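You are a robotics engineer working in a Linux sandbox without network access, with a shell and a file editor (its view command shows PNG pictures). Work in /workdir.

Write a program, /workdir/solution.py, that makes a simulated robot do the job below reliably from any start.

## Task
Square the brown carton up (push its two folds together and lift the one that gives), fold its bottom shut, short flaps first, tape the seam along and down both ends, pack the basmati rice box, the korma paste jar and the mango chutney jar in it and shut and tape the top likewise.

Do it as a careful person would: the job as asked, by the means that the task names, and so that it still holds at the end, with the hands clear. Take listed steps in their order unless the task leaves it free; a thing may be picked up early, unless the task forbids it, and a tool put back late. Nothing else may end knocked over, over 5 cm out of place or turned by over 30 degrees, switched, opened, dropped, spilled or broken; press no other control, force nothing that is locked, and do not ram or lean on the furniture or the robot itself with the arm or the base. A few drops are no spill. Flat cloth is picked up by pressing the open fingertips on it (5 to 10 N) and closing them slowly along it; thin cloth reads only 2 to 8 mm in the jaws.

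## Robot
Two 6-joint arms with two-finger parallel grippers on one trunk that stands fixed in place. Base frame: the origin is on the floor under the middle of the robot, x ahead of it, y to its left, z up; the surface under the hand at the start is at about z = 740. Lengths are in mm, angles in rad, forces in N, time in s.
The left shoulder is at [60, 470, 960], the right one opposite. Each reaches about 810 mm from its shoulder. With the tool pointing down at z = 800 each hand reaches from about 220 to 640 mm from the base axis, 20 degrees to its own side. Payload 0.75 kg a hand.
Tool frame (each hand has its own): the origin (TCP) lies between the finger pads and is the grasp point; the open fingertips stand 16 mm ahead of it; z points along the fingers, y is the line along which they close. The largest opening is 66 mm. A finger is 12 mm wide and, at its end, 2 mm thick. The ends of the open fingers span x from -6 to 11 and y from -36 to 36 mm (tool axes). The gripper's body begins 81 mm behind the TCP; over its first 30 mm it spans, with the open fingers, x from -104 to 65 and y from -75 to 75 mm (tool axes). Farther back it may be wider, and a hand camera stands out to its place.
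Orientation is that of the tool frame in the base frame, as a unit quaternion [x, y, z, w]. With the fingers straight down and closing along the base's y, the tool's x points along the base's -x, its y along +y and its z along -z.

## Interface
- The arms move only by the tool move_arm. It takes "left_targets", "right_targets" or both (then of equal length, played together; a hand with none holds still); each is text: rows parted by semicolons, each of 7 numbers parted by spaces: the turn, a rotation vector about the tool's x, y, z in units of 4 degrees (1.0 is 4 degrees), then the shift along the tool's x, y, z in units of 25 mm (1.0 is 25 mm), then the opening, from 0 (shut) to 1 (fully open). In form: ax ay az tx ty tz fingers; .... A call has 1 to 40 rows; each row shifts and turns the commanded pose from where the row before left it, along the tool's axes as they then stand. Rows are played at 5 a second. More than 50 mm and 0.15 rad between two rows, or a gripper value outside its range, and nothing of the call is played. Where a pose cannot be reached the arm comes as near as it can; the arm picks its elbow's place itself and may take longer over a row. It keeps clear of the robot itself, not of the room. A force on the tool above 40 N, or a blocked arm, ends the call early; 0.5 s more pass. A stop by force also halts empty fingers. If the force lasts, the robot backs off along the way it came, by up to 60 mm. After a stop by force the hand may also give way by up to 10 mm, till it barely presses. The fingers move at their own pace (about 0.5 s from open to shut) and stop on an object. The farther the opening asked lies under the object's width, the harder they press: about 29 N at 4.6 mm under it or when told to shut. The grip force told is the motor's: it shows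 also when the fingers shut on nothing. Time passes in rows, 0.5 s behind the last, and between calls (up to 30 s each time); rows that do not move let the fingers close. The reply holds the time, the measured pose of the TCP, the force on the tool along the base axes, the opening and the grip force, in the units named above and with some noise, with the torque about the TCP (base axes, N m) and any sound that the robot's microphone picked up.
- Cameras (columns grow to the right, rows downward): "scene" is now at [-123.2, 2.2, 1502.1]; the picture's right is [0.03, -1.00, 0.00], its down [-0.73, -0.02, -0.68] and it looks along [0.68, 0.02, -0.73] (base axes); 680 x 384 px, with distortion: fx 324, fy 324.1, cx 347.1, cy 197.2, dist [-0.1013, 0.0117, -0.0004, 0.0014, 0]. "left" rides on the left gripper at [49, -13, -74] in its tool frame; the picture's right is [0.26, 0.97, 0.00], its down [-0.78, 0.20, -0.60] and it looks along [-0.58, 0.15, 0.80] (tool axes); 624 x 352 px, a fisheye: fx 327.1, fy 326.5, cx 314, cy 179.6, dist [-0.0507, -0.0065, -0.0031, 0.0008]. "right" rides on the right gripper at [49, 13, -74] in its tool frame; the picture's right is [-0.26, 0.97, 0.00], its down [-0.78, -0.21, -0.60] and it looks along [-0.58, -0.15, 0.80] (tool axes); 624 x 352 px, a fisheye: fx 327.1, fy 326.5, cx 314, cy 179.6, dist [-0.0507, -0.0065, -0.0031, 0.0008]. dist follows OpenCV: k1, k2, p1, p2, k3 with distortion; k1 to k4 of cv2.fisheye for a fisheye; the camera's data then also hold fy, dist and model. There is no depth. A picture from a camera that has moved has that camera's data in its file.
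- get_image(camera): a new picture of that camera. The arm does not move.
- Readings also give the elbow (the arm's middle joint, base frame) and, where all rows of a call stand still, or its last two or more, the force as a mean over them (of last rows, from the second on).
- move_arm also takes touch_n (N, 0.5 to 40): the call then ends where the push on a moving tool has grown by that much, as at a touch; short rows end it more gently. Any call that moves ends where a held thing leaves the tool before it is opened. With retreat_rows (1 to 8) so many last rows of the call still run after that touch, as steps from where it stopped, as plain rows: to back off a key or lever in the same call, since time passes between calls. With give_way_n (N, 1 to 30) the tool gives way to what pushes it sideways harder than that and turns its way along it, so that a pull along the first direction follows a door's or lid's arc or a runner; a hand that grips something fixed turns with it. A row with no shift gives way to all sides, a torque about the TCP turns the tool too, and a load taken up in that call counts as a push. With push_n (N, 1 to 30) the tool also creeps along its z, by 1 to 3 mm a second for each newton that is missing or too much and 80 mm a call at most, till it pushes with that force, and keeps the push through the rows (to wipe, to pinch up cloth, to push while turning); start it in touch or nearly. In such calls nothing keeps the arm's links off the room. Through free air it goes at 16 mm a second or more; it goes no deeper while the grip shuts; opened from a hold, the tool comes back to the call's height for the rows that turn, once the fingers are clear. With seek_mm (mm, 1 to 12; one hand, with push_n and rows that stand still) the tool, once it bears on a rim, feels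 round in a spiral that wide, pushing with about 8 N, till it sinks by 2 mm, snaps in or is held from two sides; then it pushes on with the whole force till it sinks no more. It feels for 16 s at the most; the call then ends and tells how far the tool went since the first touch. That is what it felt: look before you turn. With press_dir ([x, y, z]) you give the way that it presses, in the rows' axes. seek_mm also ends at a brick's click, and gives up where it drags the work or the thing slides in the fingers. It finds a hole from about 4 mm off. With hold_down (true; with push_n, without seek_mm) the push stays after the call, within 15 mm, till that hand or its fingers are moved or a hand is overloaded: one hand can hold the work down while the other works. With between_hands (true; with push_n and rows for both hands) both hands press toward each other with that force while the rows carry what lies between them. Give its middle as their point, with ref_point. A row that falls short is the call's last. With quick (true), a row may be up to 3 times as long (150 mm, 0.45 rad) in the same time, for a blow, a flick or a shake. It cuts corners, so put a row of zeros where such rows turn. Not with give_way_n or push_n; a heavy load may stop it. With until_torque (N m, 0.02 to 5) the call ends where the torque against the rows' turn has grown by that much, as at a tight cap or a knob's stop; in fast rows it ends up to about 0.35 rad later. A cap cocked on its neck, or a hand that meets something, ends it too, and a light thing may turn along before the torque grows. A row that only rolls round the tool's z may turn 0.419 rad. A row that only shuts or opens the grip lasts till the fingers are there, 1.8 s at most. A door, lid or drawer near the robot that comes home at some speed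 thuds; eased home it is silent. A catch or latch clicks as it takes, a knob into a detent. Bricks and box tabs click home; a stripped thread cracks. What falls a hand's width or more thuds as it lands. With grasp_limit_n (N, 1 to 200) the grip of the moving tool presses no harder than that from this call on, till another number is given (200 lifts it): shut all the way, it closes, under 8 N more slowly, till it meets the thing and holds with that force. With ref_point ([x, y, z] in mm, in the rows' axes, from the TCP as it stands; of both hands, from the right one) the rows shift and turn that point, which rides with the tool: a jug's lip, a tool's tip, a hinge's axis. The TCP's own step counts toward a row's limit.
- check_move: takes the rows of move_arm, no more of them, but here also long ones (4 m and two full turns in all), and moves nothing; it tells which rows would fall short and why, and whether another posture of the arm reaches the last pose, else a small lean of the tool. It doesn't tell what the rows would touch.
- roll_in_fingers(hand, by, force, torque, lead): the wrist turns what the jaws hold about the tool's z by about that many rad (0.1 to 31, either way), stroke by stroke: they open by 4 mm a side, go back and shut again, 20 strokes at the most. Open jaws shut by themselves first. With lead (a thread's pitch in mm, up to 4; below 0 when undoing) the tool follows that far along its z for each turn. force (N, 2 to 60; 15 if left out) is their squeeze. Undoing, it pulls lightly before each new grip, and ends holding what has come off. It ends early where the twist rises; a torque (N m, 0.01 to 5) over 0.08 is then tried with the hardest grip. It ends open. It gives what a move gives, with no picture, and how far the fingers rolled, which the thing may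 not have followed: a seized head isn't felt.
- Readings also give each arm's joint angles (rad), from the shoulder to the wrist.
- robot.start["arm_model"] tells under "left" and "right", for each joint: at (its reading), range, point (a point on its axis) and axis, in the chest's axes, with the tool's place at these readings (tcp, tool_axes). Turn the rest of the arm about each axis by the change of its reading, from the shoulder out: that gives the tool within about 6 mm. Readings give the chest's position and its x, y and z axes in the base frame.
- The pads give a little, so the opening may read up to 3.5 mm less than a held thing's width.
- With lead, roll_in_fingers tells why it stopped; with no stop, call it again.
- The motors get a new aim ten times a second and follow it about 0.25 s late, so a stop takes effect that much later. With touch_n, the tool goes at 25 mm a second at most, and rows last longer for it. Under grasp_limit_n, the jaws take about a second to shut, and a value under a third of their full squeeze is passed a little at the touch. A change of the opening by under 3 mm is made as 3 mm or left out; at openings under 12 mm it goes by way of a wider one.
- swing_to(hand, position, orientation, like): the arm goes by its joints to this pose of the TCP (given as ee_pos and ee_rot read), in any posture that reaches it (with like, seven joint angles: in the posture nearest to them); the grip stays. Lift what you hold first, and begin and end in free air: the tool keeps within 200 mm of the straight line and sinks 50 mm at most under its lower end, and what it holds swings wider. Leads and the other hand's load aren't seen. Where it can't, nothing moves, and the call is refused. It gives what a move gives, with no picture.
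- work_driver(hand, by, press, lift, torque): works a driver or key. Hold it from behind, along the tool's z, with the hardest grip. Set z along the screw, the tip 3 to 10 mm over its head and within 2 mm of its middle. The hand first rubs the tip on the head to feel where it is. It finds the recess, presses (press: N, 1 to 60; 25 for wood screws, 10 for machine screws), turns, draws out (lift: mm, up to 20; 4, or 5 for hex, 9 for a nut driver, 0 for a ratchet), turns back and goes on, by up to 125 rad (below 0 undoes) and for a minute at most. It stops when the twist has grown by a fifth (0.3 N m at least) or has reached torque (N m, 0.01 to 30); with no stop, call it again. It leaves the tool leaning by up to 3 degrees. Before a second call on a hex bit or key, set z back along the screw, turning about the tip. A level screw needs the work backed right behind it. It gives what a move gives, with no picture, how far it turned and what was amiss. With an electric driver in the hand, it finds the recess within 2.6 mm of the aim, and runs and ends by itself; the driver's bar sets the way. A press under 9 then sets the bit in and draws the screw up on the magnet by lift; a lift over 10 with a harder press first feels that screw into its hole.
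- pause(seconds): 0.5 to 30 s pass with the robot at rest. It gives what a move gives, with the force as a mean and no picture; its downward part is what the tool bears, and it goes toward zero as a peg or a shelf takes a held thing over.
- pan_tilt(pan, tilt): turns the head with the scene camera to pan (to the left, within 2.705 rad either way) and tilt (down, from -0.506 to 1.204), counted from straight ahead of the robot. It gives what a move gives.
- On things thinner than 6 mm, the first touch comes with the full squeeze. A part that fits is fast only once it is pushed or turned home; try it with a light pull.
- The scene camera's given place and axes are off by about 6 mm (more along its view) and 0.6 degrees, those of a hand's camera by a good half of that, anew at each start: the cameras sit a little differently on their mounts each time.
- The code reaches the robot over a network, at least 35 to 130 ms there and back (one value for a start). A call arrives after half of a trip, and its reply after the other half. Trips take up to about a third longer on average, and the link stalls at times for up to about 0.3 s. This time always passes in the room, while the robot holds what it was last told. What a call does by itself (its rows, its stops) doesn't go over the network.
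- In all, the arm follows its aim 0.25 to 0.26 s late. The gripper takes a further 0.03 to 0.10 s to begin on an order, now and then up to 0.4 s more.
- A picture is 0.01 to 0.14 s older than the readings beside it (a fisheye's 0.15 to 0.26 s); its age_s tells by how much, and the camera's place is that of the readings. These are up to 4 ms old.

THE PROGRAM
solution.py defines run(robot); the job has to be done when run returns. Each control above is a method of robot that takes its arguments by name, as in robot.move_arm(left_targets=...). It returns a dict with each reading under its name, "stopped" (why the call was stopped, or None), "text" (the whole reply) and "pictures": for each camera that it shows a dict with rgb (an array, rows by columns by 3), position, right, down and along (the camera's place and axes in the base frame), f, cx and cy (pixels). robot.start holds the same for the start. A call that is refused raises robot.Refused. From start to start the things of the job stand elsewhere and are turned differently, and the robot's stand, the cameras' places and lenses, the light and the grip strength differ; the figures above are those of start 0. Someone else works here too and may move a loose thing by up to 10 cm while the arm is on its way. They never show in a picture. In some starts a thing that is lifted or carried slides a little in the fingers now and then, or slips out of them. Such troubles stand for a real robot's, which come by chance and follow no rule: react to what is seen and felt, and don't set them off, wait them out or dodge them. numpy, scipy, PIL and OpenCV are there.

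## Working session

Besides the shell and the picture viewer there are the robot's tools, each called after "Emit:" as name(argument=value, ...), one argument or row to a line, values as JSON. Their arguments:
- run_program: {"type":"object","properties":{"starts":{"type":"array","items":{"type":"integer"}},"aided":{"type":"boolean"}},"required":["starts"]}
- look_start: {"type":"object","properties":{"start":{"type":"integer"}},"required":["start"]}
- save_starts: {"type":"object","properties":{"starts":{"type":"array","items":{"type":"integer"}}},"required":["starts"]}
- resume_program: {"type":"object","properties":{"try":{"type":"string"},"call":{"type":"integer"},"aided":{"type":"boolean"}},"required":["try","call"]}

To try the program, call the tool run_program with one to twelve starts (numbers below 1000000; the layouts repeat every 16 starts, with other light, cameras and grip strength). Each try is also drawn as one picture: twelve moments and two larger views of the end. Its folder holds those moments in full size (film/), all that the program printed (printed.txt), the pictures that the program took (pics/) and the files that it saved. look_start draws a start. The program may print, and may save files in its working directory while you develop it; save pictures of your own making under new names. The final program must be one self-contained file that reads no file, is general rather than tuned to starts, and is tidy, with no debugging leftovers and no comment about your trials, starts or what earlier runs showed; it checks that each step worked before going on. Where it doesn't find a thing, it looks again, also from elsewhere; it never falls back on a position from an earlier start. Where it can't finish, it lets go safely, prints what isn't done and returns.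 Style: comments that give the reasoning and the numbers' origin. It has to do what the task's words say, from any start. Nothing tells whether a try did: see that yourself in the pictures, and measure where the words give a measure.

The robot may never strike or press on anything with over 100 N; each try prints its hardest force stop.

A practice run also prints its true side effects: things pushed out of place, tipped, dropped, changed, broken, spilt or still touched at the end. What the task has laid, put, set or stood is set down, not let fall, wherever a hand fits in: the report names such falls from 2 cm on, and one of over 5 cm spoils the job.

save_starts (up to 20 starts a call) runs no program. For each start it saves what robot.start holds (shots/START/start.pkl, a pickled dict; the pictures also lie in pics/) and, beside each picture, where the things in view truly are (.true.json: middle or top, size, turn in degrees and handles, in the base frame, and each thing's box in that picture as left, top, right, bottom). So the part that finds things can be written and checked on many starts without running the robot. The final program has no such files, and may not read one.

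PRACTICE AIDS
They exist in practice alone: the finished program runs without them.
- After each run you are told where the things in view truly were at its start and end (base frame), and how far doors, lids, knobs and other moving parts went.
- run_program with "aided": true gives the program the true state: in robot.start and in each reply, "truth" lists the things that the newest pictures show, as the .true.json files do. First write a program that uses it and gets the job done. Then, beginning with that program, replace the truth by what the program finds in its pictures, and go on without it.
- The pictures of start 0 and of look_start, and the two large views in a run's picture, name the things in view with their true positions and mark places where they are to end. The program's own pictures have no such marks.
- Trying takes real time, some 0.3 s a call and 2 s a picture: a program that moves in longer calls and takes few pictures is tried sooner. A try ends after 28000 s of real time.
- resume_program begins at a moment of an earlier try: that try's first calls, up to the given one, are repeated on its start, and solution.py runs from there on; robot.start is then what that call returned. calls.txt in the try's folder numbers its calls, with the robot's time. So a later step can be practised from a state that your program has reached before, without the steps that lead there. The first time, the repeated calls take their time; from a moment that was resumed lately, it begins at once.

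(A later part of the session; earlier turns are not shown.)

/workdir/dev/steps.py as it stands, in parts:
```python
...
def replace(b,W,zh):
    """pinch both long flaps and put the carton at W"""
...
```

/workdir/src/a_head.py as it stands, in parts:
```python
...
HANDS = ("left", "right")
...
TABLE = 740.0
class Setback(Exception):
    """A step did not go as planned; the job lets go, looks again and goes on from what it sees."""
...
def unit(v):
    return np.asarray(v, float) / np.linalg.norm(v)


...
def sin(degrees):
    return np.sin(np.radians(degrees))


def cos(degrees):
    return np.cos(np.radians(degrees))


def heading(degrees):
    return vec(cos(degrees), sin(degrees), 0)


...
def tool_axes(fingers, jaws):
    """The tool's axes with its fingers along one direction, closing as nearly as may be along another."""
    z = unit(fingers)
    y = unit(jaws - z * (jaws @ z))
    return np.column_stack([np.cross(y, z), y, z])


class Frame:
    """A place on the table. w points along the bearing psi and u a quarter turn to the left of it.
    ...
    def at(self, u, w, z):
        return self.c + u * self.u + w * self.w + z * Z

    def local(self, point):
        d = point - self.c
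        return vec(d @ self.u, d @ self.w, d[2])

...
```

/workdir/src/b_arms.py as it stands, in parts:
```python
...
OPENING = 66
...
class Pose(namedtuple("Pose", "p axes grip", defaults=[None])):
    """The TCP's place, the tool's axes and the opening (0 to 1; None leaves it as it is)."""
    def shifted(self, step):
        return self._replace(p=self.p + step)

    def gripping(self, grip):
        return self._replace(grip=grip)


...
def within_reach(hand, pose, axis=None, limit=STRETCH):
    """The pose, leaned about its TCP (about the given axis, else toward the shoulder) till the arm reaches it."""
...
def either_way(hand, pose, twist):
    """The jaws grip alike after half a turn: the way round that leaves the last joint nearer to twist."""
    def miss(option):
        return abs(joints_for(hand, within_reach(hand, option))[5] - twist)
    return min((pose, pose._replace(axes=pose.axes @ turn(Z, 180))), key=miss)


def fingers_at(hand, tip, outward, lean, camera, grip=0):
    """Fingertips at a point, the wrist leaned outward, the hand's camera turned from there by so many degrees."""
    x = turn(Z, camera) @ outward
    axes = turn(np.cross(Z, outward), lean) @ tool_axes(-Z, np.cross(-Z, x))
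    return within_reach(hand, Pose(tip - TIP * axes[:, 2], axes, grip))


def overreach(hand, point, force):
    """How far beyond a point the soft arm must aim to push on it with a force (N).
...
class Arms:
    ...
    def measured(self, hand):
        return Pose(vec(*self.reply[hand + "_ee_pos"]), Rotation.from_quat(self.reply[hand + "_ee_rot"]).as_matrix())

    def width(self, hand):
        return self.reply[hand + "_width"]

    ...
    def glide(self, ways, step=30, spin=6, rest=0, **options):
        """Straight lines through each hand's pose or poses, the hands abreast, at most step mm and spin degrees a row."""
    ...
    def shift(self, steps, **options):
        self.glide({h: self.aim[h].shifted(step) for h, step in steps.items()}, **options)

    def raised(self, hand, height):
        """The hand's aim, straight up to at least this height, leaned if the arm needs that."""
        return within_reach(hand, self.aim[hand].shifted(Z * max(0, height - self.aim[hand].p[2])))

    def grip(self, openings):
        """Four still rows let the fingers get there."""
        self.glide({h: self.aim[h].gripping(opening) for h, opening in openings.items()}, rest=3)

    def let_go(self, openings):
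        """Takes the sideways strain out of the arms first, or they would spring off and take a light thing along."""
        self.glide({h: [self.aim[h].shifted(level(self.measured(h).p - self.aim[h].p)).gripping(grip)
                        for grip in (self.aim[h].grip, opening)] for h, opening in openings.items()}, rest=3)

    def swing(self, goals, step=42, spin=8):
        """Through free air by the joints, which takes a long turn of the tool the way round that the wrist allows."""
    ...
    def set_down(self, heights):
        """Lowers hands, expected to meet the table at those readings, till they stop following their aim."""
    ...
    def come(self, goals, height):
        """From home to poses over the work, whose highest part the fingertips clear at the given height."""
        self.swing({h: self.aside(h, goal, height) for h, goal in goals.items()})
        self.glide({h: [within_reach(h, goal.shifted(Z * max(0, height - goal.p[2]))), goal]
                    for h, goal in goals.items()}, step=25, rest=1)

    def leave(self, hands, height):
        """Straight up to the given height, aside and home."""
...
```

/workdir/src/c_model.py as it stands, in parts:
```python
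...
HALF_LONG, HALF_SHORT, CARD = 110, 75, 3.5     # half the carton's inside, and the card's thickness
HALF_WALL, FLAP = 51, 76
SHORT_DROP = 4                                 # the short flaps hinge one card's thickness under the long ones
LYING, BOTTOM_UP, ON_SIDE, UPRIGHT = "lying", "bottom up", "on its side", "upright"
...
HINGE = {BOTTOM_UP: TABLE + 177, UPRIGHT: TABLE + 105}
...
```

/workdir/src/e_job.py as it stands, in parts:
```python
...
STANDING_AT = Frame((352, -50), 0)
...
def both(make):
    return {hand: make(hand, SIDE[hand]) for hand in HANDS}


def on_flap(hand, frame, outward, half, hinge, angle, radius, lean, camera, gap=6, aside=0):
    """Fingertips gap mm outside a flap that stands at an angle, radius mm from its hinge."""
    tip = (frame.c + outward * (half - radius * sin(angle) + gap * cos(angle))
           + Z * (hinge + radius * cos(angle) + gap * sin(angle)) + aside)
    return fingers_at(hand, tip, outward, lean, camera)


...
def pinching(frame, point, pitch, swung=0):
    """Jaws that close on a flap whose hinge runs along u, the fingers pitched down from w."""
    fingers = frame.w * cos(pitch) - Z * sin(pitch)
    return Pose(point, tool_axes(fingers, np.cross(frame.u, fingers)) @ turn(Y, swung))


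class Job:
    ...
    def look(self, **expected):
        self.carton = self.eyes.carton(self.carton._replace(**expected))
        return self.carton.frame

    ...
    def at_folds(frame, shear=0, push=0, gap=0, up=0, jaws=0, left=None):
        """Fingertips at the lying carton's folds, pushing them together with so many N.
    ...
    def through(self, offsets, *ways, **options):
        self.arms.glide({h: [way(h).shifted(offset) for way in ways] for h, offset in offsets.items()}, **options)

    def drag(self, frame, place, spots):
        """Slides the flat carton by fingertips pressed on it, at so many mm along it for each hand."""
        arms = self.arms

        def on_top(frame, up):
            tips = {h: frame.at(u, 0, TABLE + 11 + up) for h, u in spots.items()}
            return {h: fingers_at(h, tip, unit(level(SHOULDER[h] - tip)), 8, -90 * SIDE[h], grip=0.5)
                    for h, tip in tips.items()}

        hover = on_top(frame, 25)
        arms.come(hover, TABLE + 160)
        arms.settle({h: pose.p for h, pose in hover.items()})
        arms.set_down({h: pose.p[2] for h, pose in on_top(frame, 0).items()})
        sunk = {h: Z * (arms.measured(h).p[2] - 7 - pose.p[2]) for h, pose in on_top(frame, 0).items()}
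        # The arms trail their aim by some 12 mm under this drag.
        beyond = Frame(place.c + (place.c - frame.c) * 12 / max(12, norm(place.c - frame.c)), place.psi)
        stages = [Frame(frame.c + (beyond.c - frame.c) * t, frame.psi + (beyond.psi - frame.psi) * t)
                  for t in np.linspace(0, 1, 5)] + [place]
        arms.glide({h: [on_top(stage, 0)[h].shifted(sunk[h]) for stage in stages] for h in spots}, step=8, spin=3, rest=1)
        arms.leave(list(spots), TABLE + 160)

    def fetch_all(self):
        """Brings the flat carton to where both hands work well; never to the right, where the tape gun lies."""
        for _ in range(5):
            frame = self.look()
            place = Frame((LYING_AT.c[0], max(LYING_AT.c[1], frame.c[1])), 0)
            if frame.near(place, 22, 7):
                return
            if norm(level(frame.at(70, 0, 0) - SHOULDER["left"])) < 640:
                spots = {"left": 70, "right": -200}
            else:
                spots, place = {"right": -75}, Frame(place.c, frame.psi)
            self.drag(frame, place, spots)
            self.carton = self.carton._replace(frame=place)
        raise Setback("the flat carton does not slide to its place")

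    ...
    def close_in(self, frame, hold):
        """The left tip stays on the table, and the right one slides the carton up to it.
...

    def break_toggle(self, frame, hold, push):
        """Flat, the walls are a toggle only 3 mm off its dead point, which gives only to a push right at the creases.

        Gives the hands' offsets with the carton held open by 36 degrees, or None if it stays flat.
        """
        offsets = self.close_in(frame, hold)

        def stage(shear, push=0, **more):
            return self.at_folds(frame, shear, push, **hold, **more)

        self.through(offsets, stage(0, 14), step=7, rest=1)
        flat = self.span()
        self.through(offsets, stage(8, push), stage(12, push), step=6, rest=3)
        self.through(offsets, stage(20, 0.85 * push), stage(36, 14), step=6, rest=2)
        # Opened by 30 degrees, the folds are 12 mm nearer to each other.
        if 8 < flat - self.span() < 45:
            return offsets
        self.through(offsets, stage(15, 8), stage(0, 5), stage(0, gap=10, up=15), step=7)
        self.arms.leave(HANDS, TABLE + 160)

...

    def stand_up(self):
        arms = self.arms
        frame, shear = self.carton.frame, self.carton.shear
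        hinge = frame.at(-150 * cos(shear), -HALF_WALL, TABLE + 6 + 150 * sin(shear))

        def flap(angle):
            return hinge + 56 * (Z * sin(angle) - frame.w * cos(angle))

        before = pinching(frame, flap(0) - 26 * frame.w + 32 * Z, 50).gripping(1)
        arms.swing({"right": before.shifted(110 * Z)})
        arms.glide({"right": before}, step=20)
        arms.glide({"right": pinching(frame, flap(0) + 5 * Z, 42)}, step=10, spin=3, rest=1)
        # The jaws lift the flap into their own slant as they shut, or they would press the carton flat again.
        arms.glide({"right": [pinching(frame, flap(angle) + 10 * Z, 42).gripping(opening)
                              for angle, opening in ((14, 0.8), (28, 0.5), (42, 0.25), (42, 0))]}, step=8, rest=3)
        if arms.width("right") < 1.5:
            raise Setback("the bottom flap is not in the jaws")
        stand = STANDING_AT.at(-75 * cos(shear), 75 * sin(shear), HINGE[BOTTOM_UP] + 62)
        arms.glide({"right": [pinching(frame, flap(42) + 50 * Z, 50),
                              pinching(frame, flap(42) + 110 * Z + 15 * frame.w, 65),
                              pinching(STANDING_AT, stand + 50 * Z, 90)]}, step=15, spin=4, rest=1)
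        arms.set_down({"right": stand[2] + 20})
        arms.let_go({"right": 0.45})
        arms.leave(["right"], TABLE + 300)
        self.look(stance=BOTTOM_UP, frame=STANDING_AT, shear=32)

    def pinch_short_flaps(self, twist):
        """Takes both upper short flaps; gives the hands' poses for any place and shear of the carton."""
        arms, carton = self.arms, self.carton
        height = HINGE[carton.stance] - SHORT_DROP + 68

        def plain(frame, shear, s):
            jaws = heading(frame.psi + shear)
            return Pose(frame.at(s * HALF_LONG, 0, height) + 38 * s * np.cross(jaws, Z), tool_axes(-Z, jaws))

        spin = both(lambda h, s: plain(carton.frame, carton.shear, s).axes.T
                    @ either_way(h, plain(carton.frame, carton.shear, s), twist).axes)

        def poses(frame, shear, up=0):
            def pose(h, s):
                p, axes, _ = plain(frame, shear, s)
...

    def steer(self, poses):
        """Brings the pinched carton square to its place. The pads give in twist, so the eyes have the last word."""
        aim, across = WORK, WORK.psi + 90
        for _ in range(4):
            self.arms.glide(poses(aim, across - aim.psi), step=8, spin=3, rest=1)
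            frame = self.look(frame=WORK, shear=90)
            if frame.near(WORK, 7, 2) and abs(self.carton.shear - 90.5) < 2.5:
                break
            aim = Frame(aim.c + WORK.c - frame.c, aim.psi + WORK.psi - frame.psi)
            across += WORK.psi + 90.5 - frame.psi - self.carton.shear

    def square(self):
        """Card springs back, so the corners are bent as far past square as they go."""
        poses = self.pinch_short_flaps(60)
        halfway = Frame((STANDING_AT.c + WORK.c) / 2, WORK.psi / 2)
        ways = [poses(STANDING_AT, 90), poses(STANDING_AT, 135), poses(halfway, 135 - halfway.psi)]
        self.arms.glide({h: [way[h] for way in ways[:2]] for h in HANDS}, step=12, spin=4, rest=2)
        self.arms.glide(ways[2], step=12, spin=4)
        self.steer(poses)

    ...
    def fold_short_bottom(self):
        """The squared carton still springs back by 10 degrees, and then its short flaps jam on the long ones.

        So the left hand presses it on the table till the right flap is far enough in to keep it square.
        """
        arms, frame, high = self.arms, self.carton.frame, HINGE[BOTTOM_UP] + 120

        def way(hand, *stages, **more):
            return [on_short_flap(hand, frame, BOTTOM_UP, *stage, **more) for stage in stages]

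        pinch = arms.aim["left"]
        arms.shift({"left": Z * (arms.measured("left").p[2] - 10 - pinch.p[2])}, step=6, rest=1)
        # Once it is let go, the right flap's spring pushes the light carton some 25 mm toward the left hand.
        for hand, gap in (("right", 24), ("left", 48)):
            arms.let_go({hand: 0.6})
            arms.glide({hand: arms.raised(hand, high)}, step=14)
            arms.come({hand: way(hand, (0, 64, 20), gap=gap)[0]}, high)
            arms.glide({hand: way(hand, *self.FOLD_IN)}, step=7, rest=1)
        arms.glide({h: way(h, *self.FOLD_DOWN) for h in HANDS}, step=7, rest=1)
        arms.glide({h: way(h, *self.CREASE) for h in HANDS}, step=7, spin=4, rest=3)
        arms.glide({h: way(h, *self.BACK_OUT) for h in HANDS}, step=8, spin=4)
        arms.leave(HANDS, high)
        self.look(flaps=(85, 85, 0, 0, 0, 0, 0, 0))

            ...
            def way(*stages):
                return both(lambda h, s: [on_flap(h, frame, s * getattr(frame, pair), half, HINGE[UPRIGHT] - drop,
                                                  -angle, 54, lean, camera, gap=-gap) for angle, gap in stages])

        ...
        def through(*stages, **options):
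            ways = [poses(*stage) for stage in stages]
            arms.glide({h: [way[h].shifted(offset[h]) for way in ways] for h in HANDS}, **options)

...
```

```bash
cd /workdir; ./st; ./sl 5 2 2 | cut -c1-150; ./sl 1 3 4 | tail -9 | cut -c1-150; ./sl 11 2 3 | cut -c1-150; ./sl 13 5 6 | cut -c1-150
```

```text
## 107_start1 == 4 stand_up @103 t=153 real 247
<run_path>.Setback: an arm fell short of its way
## 107_start5 == 2 fetch_all @72 t=108 real 171
<run_path>.Setback: stopped in row 5 (right hand): the force on the tool passed its limit at 40 N (the readings are from after the stop); the commande
## 107_start7 == 4 stand_up @114 t=176 real 278
<run_path>.Setback: an arm fell short of its way
## 107_start8 == 2 fetch_all @67 t=103 real 162
<run_path>.Setback: stopped in row 6 (right hand): the force on the tool passed its limit at 40 N (the readings are from after the stop); the commande
## 107_start9 == 2 fetch_all @49 t=71 real 110
<run_path>.Setback: stopped in row 8 (right hand): the force on the tool passed its limit at 40 N (the readings are from after the stop); the commande
## 107_start10 == done @ 118 real 332
## 107_start11 == 4 stand_up @94 t=146 real 233
<run_path>.Setback: an arm fell short of its way
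## 107_start12 == 4 stand_up @104 t=160 real 247
<run_path>.Setback: an arm fell short of its way
## 107_start13 == done @ 119 real 362
## 107_start14 == done @ 156 real 427
== 2 fetch_all @72 t=108 real 171
 [75] lying [477.5 -83.9] psi -17.7 sh 2 flaps [0 0 0 0 0 0 0 0] tilt 0 z 742 
 [76] r [362 -230 894] e[-4 -4 -6] F[-6 -5 1] w33.0 | (477,-84) -18 lw=2
 [77] r [450 -158 789] e[-3 -1 -2] F[2 2 3] w33.0 | (477,-84) -18 lw=2
 [78] r [451 -158 775] e[-2 -1 -3] F[1 2 4] w33.0 | (477,-84) -18 lw=2
 [79] r [451 -158 771] e[-2 -1 -3] F[0 1 4] w33.0 | (477,-84) -18 lw=2
 [80] r [451 -157 770] e[-2 0 0] F[-1 0 9] w33.2 | (478,-83) -18 lw=2
 [81] r [399 -161 770] e[8 -4 7] F[-5 -8 16] w32.8 | (425,-86) -17 lw=2
 [82] r [310 -235 893] e[-1 -2 -7] F[8 7 0] w33.0 | (420,-88) -17 lw=2
 [83] r [299 -470 1052] e[-12 -237 152] F[1 1 -5] w33.0 | 
 [84] lying [420. -87.9] psi -17.0 sh 2 flaps [0 0 0 0 0 0 0 0] tilt 0 z 742 
 [85] l [368 71 892] e[-4 4 -8] F[-7 9 0] w32.8 | r [267 -341 899] e[0 -2 -1] F[1 0 5] w33.0 | (420,-88) -17 lw=2
 [86] l [435 -14 782] e[-5 5 -10] F[-11 14 4] w32.8 | r [358 -280 791] e[-1 0 -1] F[0 1 4] w33.0 | (420,-88) -17 lw=2
 [87] l [440 -20 782] e[-4 4 -10] F[-14 17 2] w32.8 | (420,-88) -17 lw=2
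 [88] l [439 -20 776] e[-4 4 -10] F[-12 16 3] w32.8 | r [358 -281 776] e[-1 0 -1] F[1 2 4] w33.0 | (420,-88) -17 lw=2
 [89] l [440 -22 776] e[-3 2 -6] F[-1 1 4] w32.8 | r [358 -281 771] e[-2 -1 -2] F[0 1 4] w33.0 | (420,-88) -17 lw=2
 [90] r [358 -281 767] e[-2 -1 -1] F[0 0 4] w33.0 | (420,-88) -17 t2 lw=2
 [91] r [359 -281 767] e[-1 0 2] F[-3 -1 17] w33.5 | (420,-88) -17 t2 lw=2
 >>[92] stopped in row 5 (right hand): the force on the tool passed its limit at 40 N (the readings are from after the stop); the commanded pose is no
 [92] l [439 -20 775] e[25 -7 6] F[4 -4 1] w32.8 | r [362 -281 767] e[-51 5 7] F[3 3 0] w33.0 | (419,-86) -15 t2 lw=2
<run_path>.Setback: stopped in row 5 (right hand): the force on the tool passed its limit at 40 N (the readings are from after the stop); the commande
 [99] l [299 469 1052] e[-48 288 112] F[1 0 -5] | 
 [100] r [299 -470 1052] e[15 -81 112] F[0 -1 -6] w15.9 | 
 [103] lying [413.1 -58.2] psi -4.8 sh 25 flaps [0 0 0 0 0 0 0 0] tilt 0 z 742 
== 4 stand_up @103 t=153 real 247
 [104] r [269 -183 948] e[0 0 -3] F[0 1 3] w65.9 | (413,-59) -5 lw=25
 [105] r [269 -182 840] e[0 0 -1] F[0 1 4] w65.9 | (413,-58) -5 lw=25
 >>[106] right hand out of reach, approached as far as the arm can: row 2 (row 2: the arm would meet the robot's body; short by 8.0 mm and 0.035 rad)
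 [106] r [276 -181 831] e[-19 4 17] F[0 1 3] w65.9 | (413,-58) -5 lw=25
<run_path>.Setback: an arm fell short of its way
== 2 fetch_all @46 t=72 real 115
 [49] lying [361.9 -162. ] psi 20.9 sh 2 flaps [0 0 0 0 0 0 0 0] tilt 0 z 742 
 [50] l [284 10 892] e[-4 6 -8] F[-4 9 1] w32.7 | r [326 -385 900] e[0 -2 0] F[0 0 5] w33.0 | (362,-162) 21 lw=2
 [51] l [334 -91 782] e[-2 4 -9] F[-8 17 4] w32.7 | r [430 -350 791] e[-1 -1 -1] F[1 0 4] w33.0 | (362,-162) 21 lw=2
 [52] l [333 -90 775] e[-3 5 -10] F[-6 12 4] w32.7 | r [430 -350 775] e[-1 -1 -2] F[1 0 3] w33.0 | (362,-162) 21 lw=2
 [53] l [334 -90 774] e[-2 4 -8] F[-4 7 3] w32.7 | r [430 -350 772] e[-1 -1 -2] F[1 1 4] w33.0 | (362,-162) 21 lw=2
 [54] r [430 -350 768] e[-2 -1 -1] F[1 -1 4] w33.0 | (362,-162) 21 t1 lw=2
 [55] r [430 -350 768] e[-1 -1 2] F[-3 -2 17] w33.9 | (362,-162) 21 t2 lw=2
 [56] l [404 -22 770] e[-9 -9 4] F[-4 0 9] w32.4 | r [427 -293 769] e[14 -7 8] F[8 -1 17] w32.1 | (406,-101) 9 t1 lw=2
 [57] l [348 78 884] e[-1 2 -16] F[8 -10 -3] w32.7 | r [315 -337 895] e[0 0 -5] F[6 4 -1] w33.0 | (407,-95) 4 lw=2
 [58] l [302 469 1056] e[-46 394 156] F[8 -1 3] w32.7 | 
 [59] r [299 -469 1052] e[-17 -132 152] F[2 0 -5] w33.0 | 
 [62] lying [407.2 -94.9] psi 4.2 sh 2 flaps [0 0 0 0 0 0 0 0] tilt 0 z 742 
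== 3 open_up @62 t=97 real 154
 [63] l [328 129 897] e[-1 1 -3] F[-1 1 3] | r [320 -412 900] e[-1 0 0] F[2 -1 5] w15.9 | (407,-95) 4 lw=2
 [64] l [396 44 780] e[-1 2 -4] F[0 0 3] | r [427 -388 787] e[-1 -1 -2] F[1 -1 4] w15.9 | (407,-95) 4 lw=2
 [65] lying [406.8 -94.9] psi 4.2 sh 2 flaps [0 0 0 0 0 0 0 0] tilt 0 z 742 
 [66] l [395 45 764] e[-2 3 -5] F[-2 2 5] | r [426 -388 769] e[-3 -1 -3] F[-1 -1 4] w15.9 | (407,-95) 4 lw=2
 [67] l [394 45 759] e[-3 4 -6] F[-4 5 5] | r [426 -388 765] e[-3 -1 -3] F[-1 -1 3] w15.9 | (407,-95) 4 lw=2
 [68] l [394 46 754] e[-3 4 -7] F[-4 5 5] | r [426 -388 760] e[-3 -1 -3] F[-2 0 4] w15.9 | (407,-95) 4 lw=2
 [69] l [394 46 751] e[-4 4 -6] F[-6 7 7] | r [425 -388 756] e[-4 -1 -3] F[-4 0 4] w15.9 | (407,-95) 4 lw=2
 [70] l [394 45 751] e[-3 3 -2] F[-9 10 12] | r [425 -389 754] e[-3 -1 -2] F[-4 -1 7] w15.9 | (407,-95) 4 lw=2
 [71] r [425 -389 753] e[-3 -2 2] F[-10 -3 19] w15.0 | (407,-95) 4 lw=2
 [72] r [425 -368 754] e[-2 -1 -4] F[1 0 3] w15.9 | (407,-91) 4 lw=2
 [73] r [424 -350 754] e[-2 -4 -3] F[-1 -2 4] w15.6 | (406,-74) 4 lw=2
 [74] r [425 -349 754] e[0 -22 -4] F[-5 -12 14] w15.3 | (406,-74) 4 lw=2
 [75] l [398 43 751] e[17 14 0] F[0 10 15] | r [425 -349 753] e[6 -29 -4] F[4 -13 8] w14.4 | (408,-74) 4 lw=2
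 [76] l [398 43 751] e[23 19 -2] F[0 13 12] | r [426 -346 776] e[11 -39 -12] F[8 -14 -5] w13.5 | (408,-74) 4 lw=10
 [77] l [398 43 751] e[16 13 -4] F[3 6 6] | r [423 -322 834] e[9 -30 -10] F[0 -12 0] w14.4 | (407,-74) 4 lw=35
 [78] l [397 45 751] e[5 5 -2] F[-3 5 5] | r [415 -238 893] e[2 -10 -9] F[-3 -5 -1] w15.9 | (405,-74) 3 lw=76
 [79] l [396 46 751] e[-1 2 -5] F[-2 1 2] | r [422 -318 853] e[-2 -1 -3] F[2 0 4] w15.9 | (399,-79) 6 t2 lw=39
 [80] lying [399.1 -78.9] psi 5.9 sh 39 flaps [0 0 0 0 0 0 0 0] tilt 2 z 747 
 [81] l [386 90 752] e[-8 0 -14] F[7 -7 -7] | r [425 -368 852] e[-2 -1 -7] F[4 0 -2] w15.9 | (381,-130) 11 t2 lw=39
 [82] lying [380.7 -130.5] psi 11.4 sh 39 flaps [0 0 0 0 0 0 0 0] tilt 2 z 746 
 [83] l [389 92 784] e[-5 2 -17] F[6 -6 -7] | (378,-131) 12 t2 lw=39
 [84] l [358 -30 788] e[-3 5 -8] F[-6 9 2] | (378,-131) 12 t2 lw=39
 [85] l [362 -35 788] e[-3 5 -9] F[-7 12 3] | (378,-131) 12 t2 lw=39
 [86] l [364 -41 767] e[0 -1 12] F[-10 15 22] | (376,-127) 12 t13 lw=2
 [87] r [431 -411 862] e[-5 0 -7] F[-6 1 -1] w15.9 | (377,-132) 12 lw=2
 [88] lying [377.2 -131.7] psi 11.9 sh 2 flaps [0 0 0 0 0 0 0 -1] tilt 0 z 742 
 [89] l [307 55 924] e[-1 1 -16] F[6 -12 -1] | r [327 -427 935] e[-1 1 -5] F[9 0 0] w15.9 | (375,-127) 12 lw=2
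 [90] l [302 469 1056] e[-6 415 116] F[7 0 2] | 
 [91] r [299 -470 1051] e[-28 -42 111] F[1 -1 -5] w15.9 | 
 [94] lying [375.2 -126.9] psi 12.1 sh 2 flaps [0 0 0 0 0 0 0 -1] tilt 0 z 742 
== 5 square @91 t=133 real 221
 [92] l [306 122 1019] e[-2 3 -7] F[-5 7 -2] w44.5 | r [269 -209 1021] e[-1 -4 -5] F[-4 -5 -2] w44.5 | (356,-45) -2 lw=21
 [93] l [372 31 1018] e[0 2 -8] F[-9 12 -5] w44.5 | r [339 -122 1019] e[0 -3 -7] F[-6 -8 -4] w44.5 | (356,-44) -2 lw=21
 [94] l [372 31 974] e[0 2 -7] F[-8 11 -3] w44.5 | r [340 -121 979] e[1 -2 -2] F[1 0 4] w44.5 | (354,-44) -2 t1 lw=21
 [95] l [372 31 974] e[0 2 -7] F[2 -2 3] w2.3 | r [340 -121 978] e[1 -2 -2] F[0 -1 4] w2.3 | (353,-46) -1 lw=19
 [96] l [374 82 974] e[-4 -5 -7] F[6 -9 9] w2.7 | r [329 -189 979] e[4 -2 -2] F[6 6 10] w2.6 | (350,-55) 4 lw=124
 [97] l [327 75 974] e[7 3 -8] F[8 -9 7] w2.3 | r [372 -177 979] e[-2 -3 -2] F[-8 -7 3] w2.3 | (348,-52) 27 lw=106
 [98] l [269 41 974] e[0 2 -7] F[-4 10 0] w2.3 | r [413 -144 979] e[-2 -2 -2] F[-9 -9 2] w2.3 | (339,-53) 58 btf=2 ftf=-3 lw=89
 [99] bottom up [339.2 -52.9] psi 57.6 sh 89 flaps [0 0 0 0 -1 -2 -3 2] tilt 0 z 867 
== 6 fold_short_bottom @99 t=153 real 264
 [100] l [268 38 973] e[-1 -1 9] F[1 -1 20] w2.5 | (338,-54) 58 ftf=-2 lw=88
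 [101] r [413 -144 978] e[0 0 -3] F[-3 -2 1] w39.4 | (337,-56) 59 lw=88
 [102] r [412 -145 1030] e[-1 -1 -7] F[-9 -8 -5] w39.4 | (337,-56) 58 lw=88
 [103] r [375 -199 1024] e[1 1 -13] F[11 7 1] | (337,-56) 59 lw=88
 [104] r [458 -130 985] e[1 -2 -7] F[-14 -9 -4] | (337,-56) 59 lw=88
 [105] r [415 -104 962] e[25 -20 -6] F[19 5 10] | (345,-22) 79 t1 bbf=-2 btf=-3 fbf=-2 ftf=-2 lbf=2 lw=65 rbf=10
 [106] l [260 33 961] e[0 0 -3] F[0 0 3] w39.6 | (330,-10) 78 t1 bbf=-3 fbf=-2 lw=62 rbf=10
 [107] l [260 34 1024] e[-1 1 -13] F[-2 5 -5] w39.6 | (330,-10) 78 t1 bbf=-3 fbf=-2 lw=62 rbf=10
 [108] l [169 139 1030] e[1 0 -8] F[2 -7 1] | (330,-10) 78 t1 bbf=-3 fbf=-2 lw=62 rbf=10
 [109] l [200 35 989] e[-2 0 -3] F[0 0 3] | (330,-10) 78 t1 bbf=-3 fbf=-2 lw=62 rbf=10
 [110] l [281 -12 960] e[-5 2 -7] F[-6 12 1] | (354,-50) 79 bbf=-7 fbf=-6 lbf=7 lw=26 rbf=9
 [111] l [290 -21 925] e[-1 1 -4] F[-1 0 5] | r [403 -96 930] e[15 -13 1] F[7 -1 8] | (356,-57) 83 t2 bbf=-5 fbf=-4 ftf=-2 lbf=5 lw=18 rbf=6
 [112] l [268 -1 910] e[28 -7 28] F[12 -11 29] | r [430 -99 914] e[-8 19 31] F[-16 -10 26] | (357,-53) 83 bbf=-4 btf=3 ftf=-2 lbf=-3 lw=18 rbf=2 rtf=-
 [113] l [281 -14 933] e[0 2 -23] F[3 -10 -4] | r [397 -94 944] e[-1 -4 -12] F[-7 -7 -2] | (349,-49) 93 t6 bbf=-2 lbf=2 lw=22 rbf=4
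 [114] l [237 84 1025] e[2 0 -12] F[4 -10 2] | r [325 -171 1025] e[0 1 -12] F[9 7 3] | (361,-47) 85 lw=46 rbf=4
 [115] l [302 470 1056] e[67 385 19] F[6 -1 2] | 
 [116] r [302 -468 1056] e[-23 -296 19] F[8 1 3] | 
 no carton in truth {'wooden bead', 'brown carton', 'korma paste jar', 'lid', 'mango chutney jar', 'red tape gun', 'red candle', 'white candle', 'gold
== done @ 119 real 362
```

```bash
cd /workdir && ./sl 10 4 6 | cut -c1-150 | head -34; ./sl 14 5 6 | cut -c1-150 | sed -n '5,18p'; ./sl 3 5 6 105 | cut -c1-150 | sed -n '5,18p'
```

```text
== 4 stand_up @75 t=104 real 170
 [76] r [284 -156 946] e[0 0 -4] F[0 1 4] w65.9 | (412,-15) 2 lw=24
 [77] r [282 -156 841] e[-2 -1 1] F[1 2 3] w65.9 | (412,-15) 2 lw=24
 [78] r [306 -156 809] e[-4 -1 -4] F[-2 -4 4] w65.9 | (412,-15) 2 lw=24
 [79] r [322 -160 845] e[-2 -6 -10] F[0 -1 -5] w4.3 | (413,6) 6 t20 bbf=-11 ftf=2 ltf=-2 lw=2
 [80] r [382 -119 1022] e[-1 0 -8] F[-10 -11 -7] w2.5 | (354,-56) 3 t4 bbf=-2 lw=21
 [81] r [384 -118 1011] e[0 1 -4] F[2 3 4] w2.5 | (357,-54) 3 t4 bbf=-2 lw=21
 [82] r [384 -118 1007] e[0 1 -5] F[2 2 4] w2.5 | (356,-54) 3 t4 bbf=-2 lw=21
 [83] r [383 -118 1001] e[0 0 -6] F[3 5 3] w2.5 | (356,-55) 3 t4 bbf=-2 lw=21
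 [84] r [383 -118 997] e[0 0 -7] F[4 3 5] w2.5 | (355,-55) 3 t4 bbf=-2 lw=21
 [85] r [385 -120 994] e[2 -1 -5] F[7 6 8] w2.5 | (358,-55) 3 t1 lw=19
 [86] r [386 -118 994] e[3 0 -2] F[9 8 14] w2.5 | (359,-55) 4 bbf=2 lw=19
 [87] r [386 -118 991] e[0 1 -4] F[1 3 4] w29.5 | (360,-55) 4 lw=19
 [88] r [314 -198 1032] e[2 1 -8] F[8 8 4] w29.5 | (360,-55) 4 lw=19
 [89] r [302 -469 1056] e[-9 -270 16] F[6 0 2] w29.5 | 
 [92] bottom up [359.2 -54.5] psi 3.7 sh 19 flaps [0 -1 0 1 -1 1 1 -1] tilt 0 z 866 
== 5 square @92 t=130 real 208
 [93] l [303 114 1020] e[-1 3 -6] F[-5 7 -3] w38.2 | r [280 -219 1022] e[-1 -6 -4] F[-6 -6 -3] w38.5 | (359,-55) 4 lw=19
 [94] l [368 21 1016] e[2 1 -10] F[-10 14 -6] w38.2 | r [350 -132 1017] e[-2 -3 -9] F[-8 -10 -5] w38.5 | (360,-55) 4 lw=19
 [95] l [368 24 978] e[1 4 -2] F[0 -1 4] w38.2 | r [352 -129 979] e[0 0 -2] F[1 1 5] w38.5 | (360,-54) 4 t1 lw=20
 [96] l [368 24 976] e[2 4 -5] F[-6 9 0] w2.5 | r [352 -130 978] e[1 0 -3] F[-1 -2 3] w2.5 | (360,-54) 5 lw=17
 [97] l [372 80 976] e[-7 -6 -5] F[5 -9 9] w2.5 | r [329 -189 977] e[4 -2 -4] F[9 8 8] w3.6 | (353,-56) 5 lw=124 rbf=4
 [98] l [330 78 976] e[10 6 -5] F[9 -10 8] w2.5 | r [372 -176 977] e[-1 -2 -4] F[-8 -7 2] w2.5 | (354,-50) 27 btf=-2 ftf=5 lw=108 rbf=3
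 [99] l [273 43 976] e[5 5 -4] F[-4 10 -1] w2.5 | r [414 -145 977] e[-1 -3 -4] F[-11 -9 2] w2.5 | (345,-52) 57 rbf=2
 [100] bottom up [344.7 -51.5] psi 56.7 sh 90 flaps [0 2 0 1 -2 -1 0 0] tilt 0 z 866 
== 6 fold_short_bottom @100 t=150 real 248
 [101] l [274 42 976] e[5 4 10] F[2 -1 22] w2.5 | (345,-52) 57 rbf=2
 [102] r [413 -146 975] e[-1 0 -6] F[2 2 4] w39.6 | (344,-54) 57 btf=-2 ftf=2
 [103] r [414 -146 1030] e[0 -1 -7] F[-11 -11 -6] w39.6 | (344,-54) 57 btf=-2 ftf=2
 [104] r [379 -200 1025] e[2 0 -12] F[11 7 4] | (344,-54) 57 btf=-2 ftf=2
 [105] r [460 -129 986] e[-1 -1 -6] F[-17 -11 -5] | (344,-54) 57 btf=-2 ftf=2
 [106] r [408 -95 954] e[13 -12 -13] F[19 10 5] | (340,-54) 58 t1 btf=-5 ftf=4 lbf=2 lw=89 rbf=66
 [107] l [267 40 963] e[0 2 -4] F[0 -1 4] w39.6 | (324,-43) 58 lw=87 rbf=62
 [108] l [267 41 1028] e[0 2 -10] F[-4 8 -5] w39.6 | (324,-43) 58 lw=87 rbf=62
 [130] l [360 51 976] e[0 2 -5] F[2 -3 5] w2.3 | r [337 -102 978] e[1 -1 -3] F[3 3 6] w2.4 | (346,-25) 2 t1 bbf=-4 lw=22 rbf=2
 [131] l [375 84 975] e[-4 -3 -6] F[6 -8 8] w2.5 | r [329 -189 978] e[4 -2 -4] F[7 6 7] w2.9 | (348,-58) 2 bbf=-4 lw=127
 [132] l [330 78 975] e[9 6 -6] F[9 -9 10] w2.3 | r [374 -180 977] e[1 -6 -4] F[-7 -8 0] w2.4 | (348,-57) 25 bbf=-4 btf=-3 lw=109
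 [133] l [270 43 975] e[1 4 -6] F[-5 12 1] w2.3 | r [418 -148 977] e[3 -6 -4] F[-8 -9 -1] w2.4 | (341,-60) 57 bbf=-4
 [134] bottom up [341. -60.6] psi 56.6 sh 90 flaps [-1 -1 0 -4 -2 -1 0 0] tilt 0 z 866 
 [135] l [270 44 975] e[2 -2 -6] F[3 -6 6] w2.3 | r [424 -141 978] e[5 -9 -3] F[-4 -6 2] w2.4 | (344,-57) 59 bbf=-4 lbf=-2 lw=89
 [136] bottom up [344.5 -56.9] psi 58.8 sh 89 flaps [-2 -1 0 -4 -2 -1 0 0] tilt 0 z 866 
== 6 fold_short_bottom @136 t=207 real 337
 [137] l [270 44 975] e[2 -2 10] F[2 -4 20] w2.3 | (344,-57) 59 bbf=-4 lbf=-2 lw=89
 [138] r [423 -142 975] e[-1 -2 -6] F[5 4 4] w39.5 | (344,-57) 59 bbf=-4 lbf=-2 lw=89
 [139] r [424 -142 1029] e[0 -1 -8] F[-11 -9 -4] w39.5 | (344,-57) 59 bbf=-4 lbf=-2 lw=89
 [140] r [382 -200 1024] e[3 0 -13] F[11 6 2] | (344,-57) 59 bbf=-4 lbf=-2 lw=88
 [141] r [465 -133 985] e[2 -3 -7] F[-13 -9 -4] | (344,-57) 59 bbf=-4 lbf=-2 lw=88
 [142] r [416 -103 961] e[20 -17 -7] F[14 4 7] | (348,-24) 79 t2 bbf=-4 btf=-4 fbf=-5 ftf=-2 lw=65 rbf=9
 [101] l [362 32 973] e[0 2 -8] F[-11 16 0] w2.6 | r [342 -159 977] e[-1 -2 -4] F[0 0 1] w2.7 | (353,-63) 0 lw=28
 [102] l [362 69 973] e[-2 -4 -8] F[5 -8 4] w3.4 | r [342 -173 977] e[3 0 -4] F[5 6 6] w3.4 | (357,-46) 3 lbf=2 lw=126 rbf=3
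 [103] l [313 60 973] e[7 2 -8] F[9 -11 8] w2.6 | r [386 -162 977] e[-2 -2 -4] F[-8 -7 0] w2.6 | (354,-45) 27 btf=-2 ftf=3 lbf=2 lw=108 rbf=3
 [104] l [259 24 973] e[1 2 -8] F[-5 11 -1] w2.6 | r [425 -128 977] e[-1 -2 -4] F[-9 -9 0] w2.6 | (346,-45) 57 lbf=2 rbf=3
 [105] bottom up [345.5 -45.3] psi 56.9 sh 90 flaps [2 3 0 0 -2 0 -1 1] tilt 0 z 866 
 [106] l [253 15 973] e[0 2 -8] F[-7 14 0] w2.6 | r [424 -128 977] e[0 2 -4] F[9 10 10] w2.6 | (342,-49) 59 lbf=2 lw=89 rbf=3
 [107] bottom up [342. -49.5] psi 59.2 sh 89 flaps [2 3 0 0 -2 0 0 1] tilt 0 z 867 
== 6 fold_short_bottom @107 t=171 real 274
 [108] l [253 12 973] e[0 -1 10] F[2 -1 22] w2.9 | (341,-51) 60 lbf=4 lw=88 rbf=3
 [109] r [424 -130 974] e[0 -1 -7] F[-10 -10 -3] w39.7 | (340,-53) 60 ftf=2 lbf=4 lw=88
 [110] r [424 -130 1029] e[0 -1 -8] F[-10 -11 -6] w39.7 | (340,-53) 60 ftf=2 lbf=4 lw=88
 [111] r [381 -192 1025] e[2 1 -12] F[10 7 3] | (340,-53) 60 btf=-2 ftf=2 lbf=3 lw=88
 [112] r [461 -123 984] e[-1 -3 -8] F[-11 -8 -4] | (340,-53) 60 btf=-2 ftf=2 lbf=3 lw=88
 [113] r [406 -90 958] e[13 -12 -9] F[12 6 6] | (337,-52) 61 t1 btf=-4 ftf=4 lbf=6 lw=87 rbf=64
```

```bash
cd /workdir && python3 - <<'E'
p='src/e_job.py'; s=open(p).read()
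def rep(a,b):
    global s
    assert s.count(a)==1,a
    s=s.replace(a,b)
def between(a,b,new):
    global s
    i=s.index(a); j=s.index(b,i); s=s[:i]+new+s[j:]
rep('''        sunk = {h: Z * (arms.measured(h).p[2] - 7 - pose.p[2]) for h, pose in on_top(frame, 0).items()}''',
'''        sunk = {h: Z * (arms.aim[h].p[2] - pose.p[2]) for h, pose in on_top(frame, 0).items()}''')
rep('''for stage in stages] for h in spots}, step=8, spin=3, rest=1)''','''for stage in stages] for h in spots},
                   step=5, spin=2, rest=1, push_n=3)''')
rep('spots = {"left": 70, "right": -200}','spots = {"left": 75, "right": -135}')
between('    def break_toggle','    def stand_up','''    def break_toggle(self, jaws, push):
        """Flat, the walls are a toggle only 3 mm off its dead point, which gives only to a push right at the creases."""
        frame, hold = self.carton.frame, dict(jaws=jaws, left=(37, 90))
        offsets = self.close_in(frame, hold)

        def stage(shear, push=0, **more):
            return self.at_folds(frame, shear, push, **hold, **more)

        self.through(offsets, stage(0, 14), step=7, rest=1)
        self.through(offsets, stage(8, push), stage(12, push), step=6, rest=3)
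        self.through(offsets, stage(20, 0.85 * push), stage(36, 14), step=6, rest=2)
        self.through(offsets, stage(20, 5), stage(12), step=8)
        self.through({"right": offsets["right"]}, stage(12, gap=40, up=10), step=10, rest=1)
        self.look(frame=Frame(frame.at(offsets["left"] @ frame.u, 0, 0), frame.psi), shear=10)
        return offsets

    def open_up(self):
        # The right crease is 8.7 mm high: jaws 16.5 mm apart and leaned by 25 degrees put the inner tip there.
        arms, frame = self.arms, self.carton.frame
        offsets = self.break_toggle(16.5, 19)

        def stage(shear, push=0, gap=0, up=0):
            late = np.clip((shear - 50) / 25, 0, 1)
            fold = {"left": frame.at(112 + gap + 20 * late * -cos(shear), 0, TABLE + 1 + 20 * late + up),
                    "right": frame.at(-110 - 152 * cos(shear) - gap, 0, TABLE + max(2, 152 * sin(shear) - 18) + up)}
            line = unit(fold["left"] - fold["right"])
            hold = {"left": (frame.u, 37 + 11 * late, 90), "right": (-frame.u, np.interp(shear, (15, 60), (25, 8)), -90)}
            share = {"left": -0.8, "right": 1}
            return lambda hand: fingers_at(hand, fold[hand] + overreach(hand, fold[hand], share[hand] * push * line), *hold[hand])

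        self.through(offsets, stage(8, gap=25), step=8, rest=1)
        self.through(offsets, stage(8, 4), stage(20, 8), stage(36, 9), step=6, rest=1)
        self.through(offsets, stage(50, 8), stage(62, 7), stage(75, 6), step=7, spin=3, rest=1)
        self.through(offsets, stage(88, 5), stage(100, 4), step=7, spin=3, rest=2)
        self.through(offsets, stage(75, 2), stage(55, 1), stage(40), step=12, spin=4)
        self.through(offsets, stage(40, gap=40, up=15), step=12, spin=4)
        arms.leave(HANDS, TABLE + 200)
        self.look(shear=40)

''')
between('    def stand_up','    def steer','''    def stand_up(self):
        """Takes the carton by the raised bottom flap and stands it on its top flaps.

        Jaws that shut at a slant would press it flat again, so they tilt it about its far edge as they shut.
        """
        arms, frame, shear = self.arms, self.carton.frame, self.carton.shear
        length, height = 2 * HALF_WALL + FLAP + 50, 6 + 150 * sin(shear)

        def flap(tilt, up=0):
            return frame.at(-150 * cos(shear), HALF_WALL + FLAP - length * cos(tilt) + 0.5 * height * sin(tilt),
                            TABLE + length * sin(tilt) + height * cos(tilt) + up)

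        before = pinching(frame, flap(0, 32) - 32 * frame.w, 50).gripping(1)
        arms.swing({"right": before.shifted(110 * Z)})
        arms.glide({"right": before}, step=20)
        arms.glide({"right": pinching(frame, flap(0, 7), 44)}, step=10, spin=3, rest=1)
        arms.glide({"right": [pinching(frame, flap(tilt, 14), pitch).gripping(opening) for tilt, pitch, opening in
                              ((3, 42, 0.5), (10, 35, 0.3), (17, 28, 0.15), (22, 24, 0))]}, step=8, spin=3, rest=3)
        if arms.width("right") < 1.5:
            raise Setback("the bottom flap is not in the jaws")
        stand = STANDING_AT.at(-75 * cos(shear), 75 * sin(shear), HINGE[BOTTOM_UP] + 62)
        arms.glide({"right": [pinching(frame, flap(22, 75), 45), pinching(frame, flap(22, 105) + 15 * frame.w, 65),
                              pinching(STANDING_AT, stand + 50 * Z, 90)]}, step=15, spin=4, rest=1)
        arms.set_down({"right": stand[2] + 12})
        arms.let_go({"right": 0.45})
        arms.leave(["right"], TABLE + 300)
        self.look(stance=BOTTOM_UP, frame=STANDING_AT)

    def pinch_short_flaps(self, twist):
        """Takes both upper short flaps; gives the hands' poses for any place and shear of the carton."""
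        arms, carton = self.arms, self.carton
        height = HINGE[carton.stance] - SHORT_DROP + 68
        # The inner fingers go down the middle of the wedge between a short flap and its long neighbour.
        slope = np.tan(np.radians(min(carton.shear, 45)))
        aside = np.clip(46 / slope - HALF_SHORT, 0, 38)
        opening = np.clip((HALF_SHORT + aside) * slope, 32, 52) / OPENING

        def plain(frame, shear, s):
            jaws = heading(frame.psi + shear)
            return Pose(frame.at(s * HALF_LONG, 0, height) + aside * s * np.cross(jaws, Z), tool_axes(-Z, jaws))

        spin = both(lambda h, s: plain(carton.frame, carton.shear, s).axes.T
                    @ either_way(h, plain(carton.frame, carton.shear, s), twist).axes)

        def poses(frame, shear, up=0):
            def pose(h, s):
                p, axes, _ = plain(frame, shear, s)
                return within_reach(h, Pose(p + up * Z, axes @ spin[h]), axes[:, 1])
            return both(pose)

        hover = poses(carton.frame, carton.shear, 45)
        arms.come({h: pose.gripping(opening) for h, pose in hover.items()}, height + 45)
        arms.glide(poses(carton.frame, carton.shear), step=10, rest=1)
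        arms.grip({h: 0 for h in HANDS})
        if min(map(arms.width, HANDS)) < 1.5:
            raise Setback("a short flap is not in the jaws")
        return poses

''')
rep('''poses(STANDING_AT, 135), poses(halfway, 135 - halfway.psi)]''','''poses(STANDING_AT, 146), poses(halfway, 146 - halfway.psi)]''')
between('''        pinch = arms.aim["left"]''','''        arms.glide({h: way(h, *self.CREASE)''','''        def by_outer_finger(angle, radius, lean, push, camera, jaws):
            pose = on_flap("right", frame, -frame.u, HALF_LONG, HINGE[BOTTOM_UP] - SHORT_DROP, angle, radius, lean, camera,
                           gap=3, aside=aside * frame.w)
            inward = pose.axes[:, 1] * np.sign(pose.axes[:, 1] @ frame.u)
            return pose.shifted(jaws / 2 * inward + overreach("right", pose.p, push * frame.u)).gripping(jaws / OPENING)

        aside = np.clip(frame.local(arms.measured("right").p)[1], -15, 15)
        pinch = arms.aim["left"]
        arms.shift({"left": Z * (arms.measured("left").p[2] - 6 - pinch.p[2]) + overreach("left", pinch.p, -3 * frame.u),
                    "right": overreach("right", arms.aim["right"].p, 3 * frame.u)}, step=6, rest=1)
        arms.glide({"right": [by_outer_finger(*stage) for stage in
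                              ((8, 54, 2, 3, -90, 14), (20, 56, 8, 3, -100, 30), (40, 57, 15, 3, -115, 45))]}, step=7, spin=4, rest=1)
        arms.glide({"right": [by_outer_finger(*stage) for stage in
                              ((60, 57, 20, 2, -135, 45), (80, 57, 20, 1, -135, 45), (97, 57, 20, 0, -135, 30),
                               (100, 57, 20, 0, -135, 0))]}, step=7, spin=4, rest=2)
        arms.let_go({"left": 0.6})
        arms.glide({"left": arms.raised("left", high)}, step=14)
        arms.come({"left": way("left", (0, 64, 20), gap=26)[0]}, high)
        arms.glide({"left": way("left", *self.FOLD_IN, *self.FOLD_DOWN)}, step=7, rest=1)
''')
open(p,'w').write(s)
E
./bld last=6 && python3 work/dry2.py | grep -v 'star\|span\|does not open\|\]0\|\]90\|\]135' | cut -c1-150 | tail
```

```text
3 open_up the right arm cannot follow its way to [410.  27. 887.] ['776, in open_up', '678, in through', '274, in glide', '243, in play']
10 open_up the right arm cannot follow its way to [410.  27. 887.] ['776, in open_up', '678, in through', '274, in glide', '243, in play']
13 open_up the right arm cannot follow its way to [410.  27. 887.] ['776, in open_up', '678, in through', '274, in glide', '243, in play']
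```

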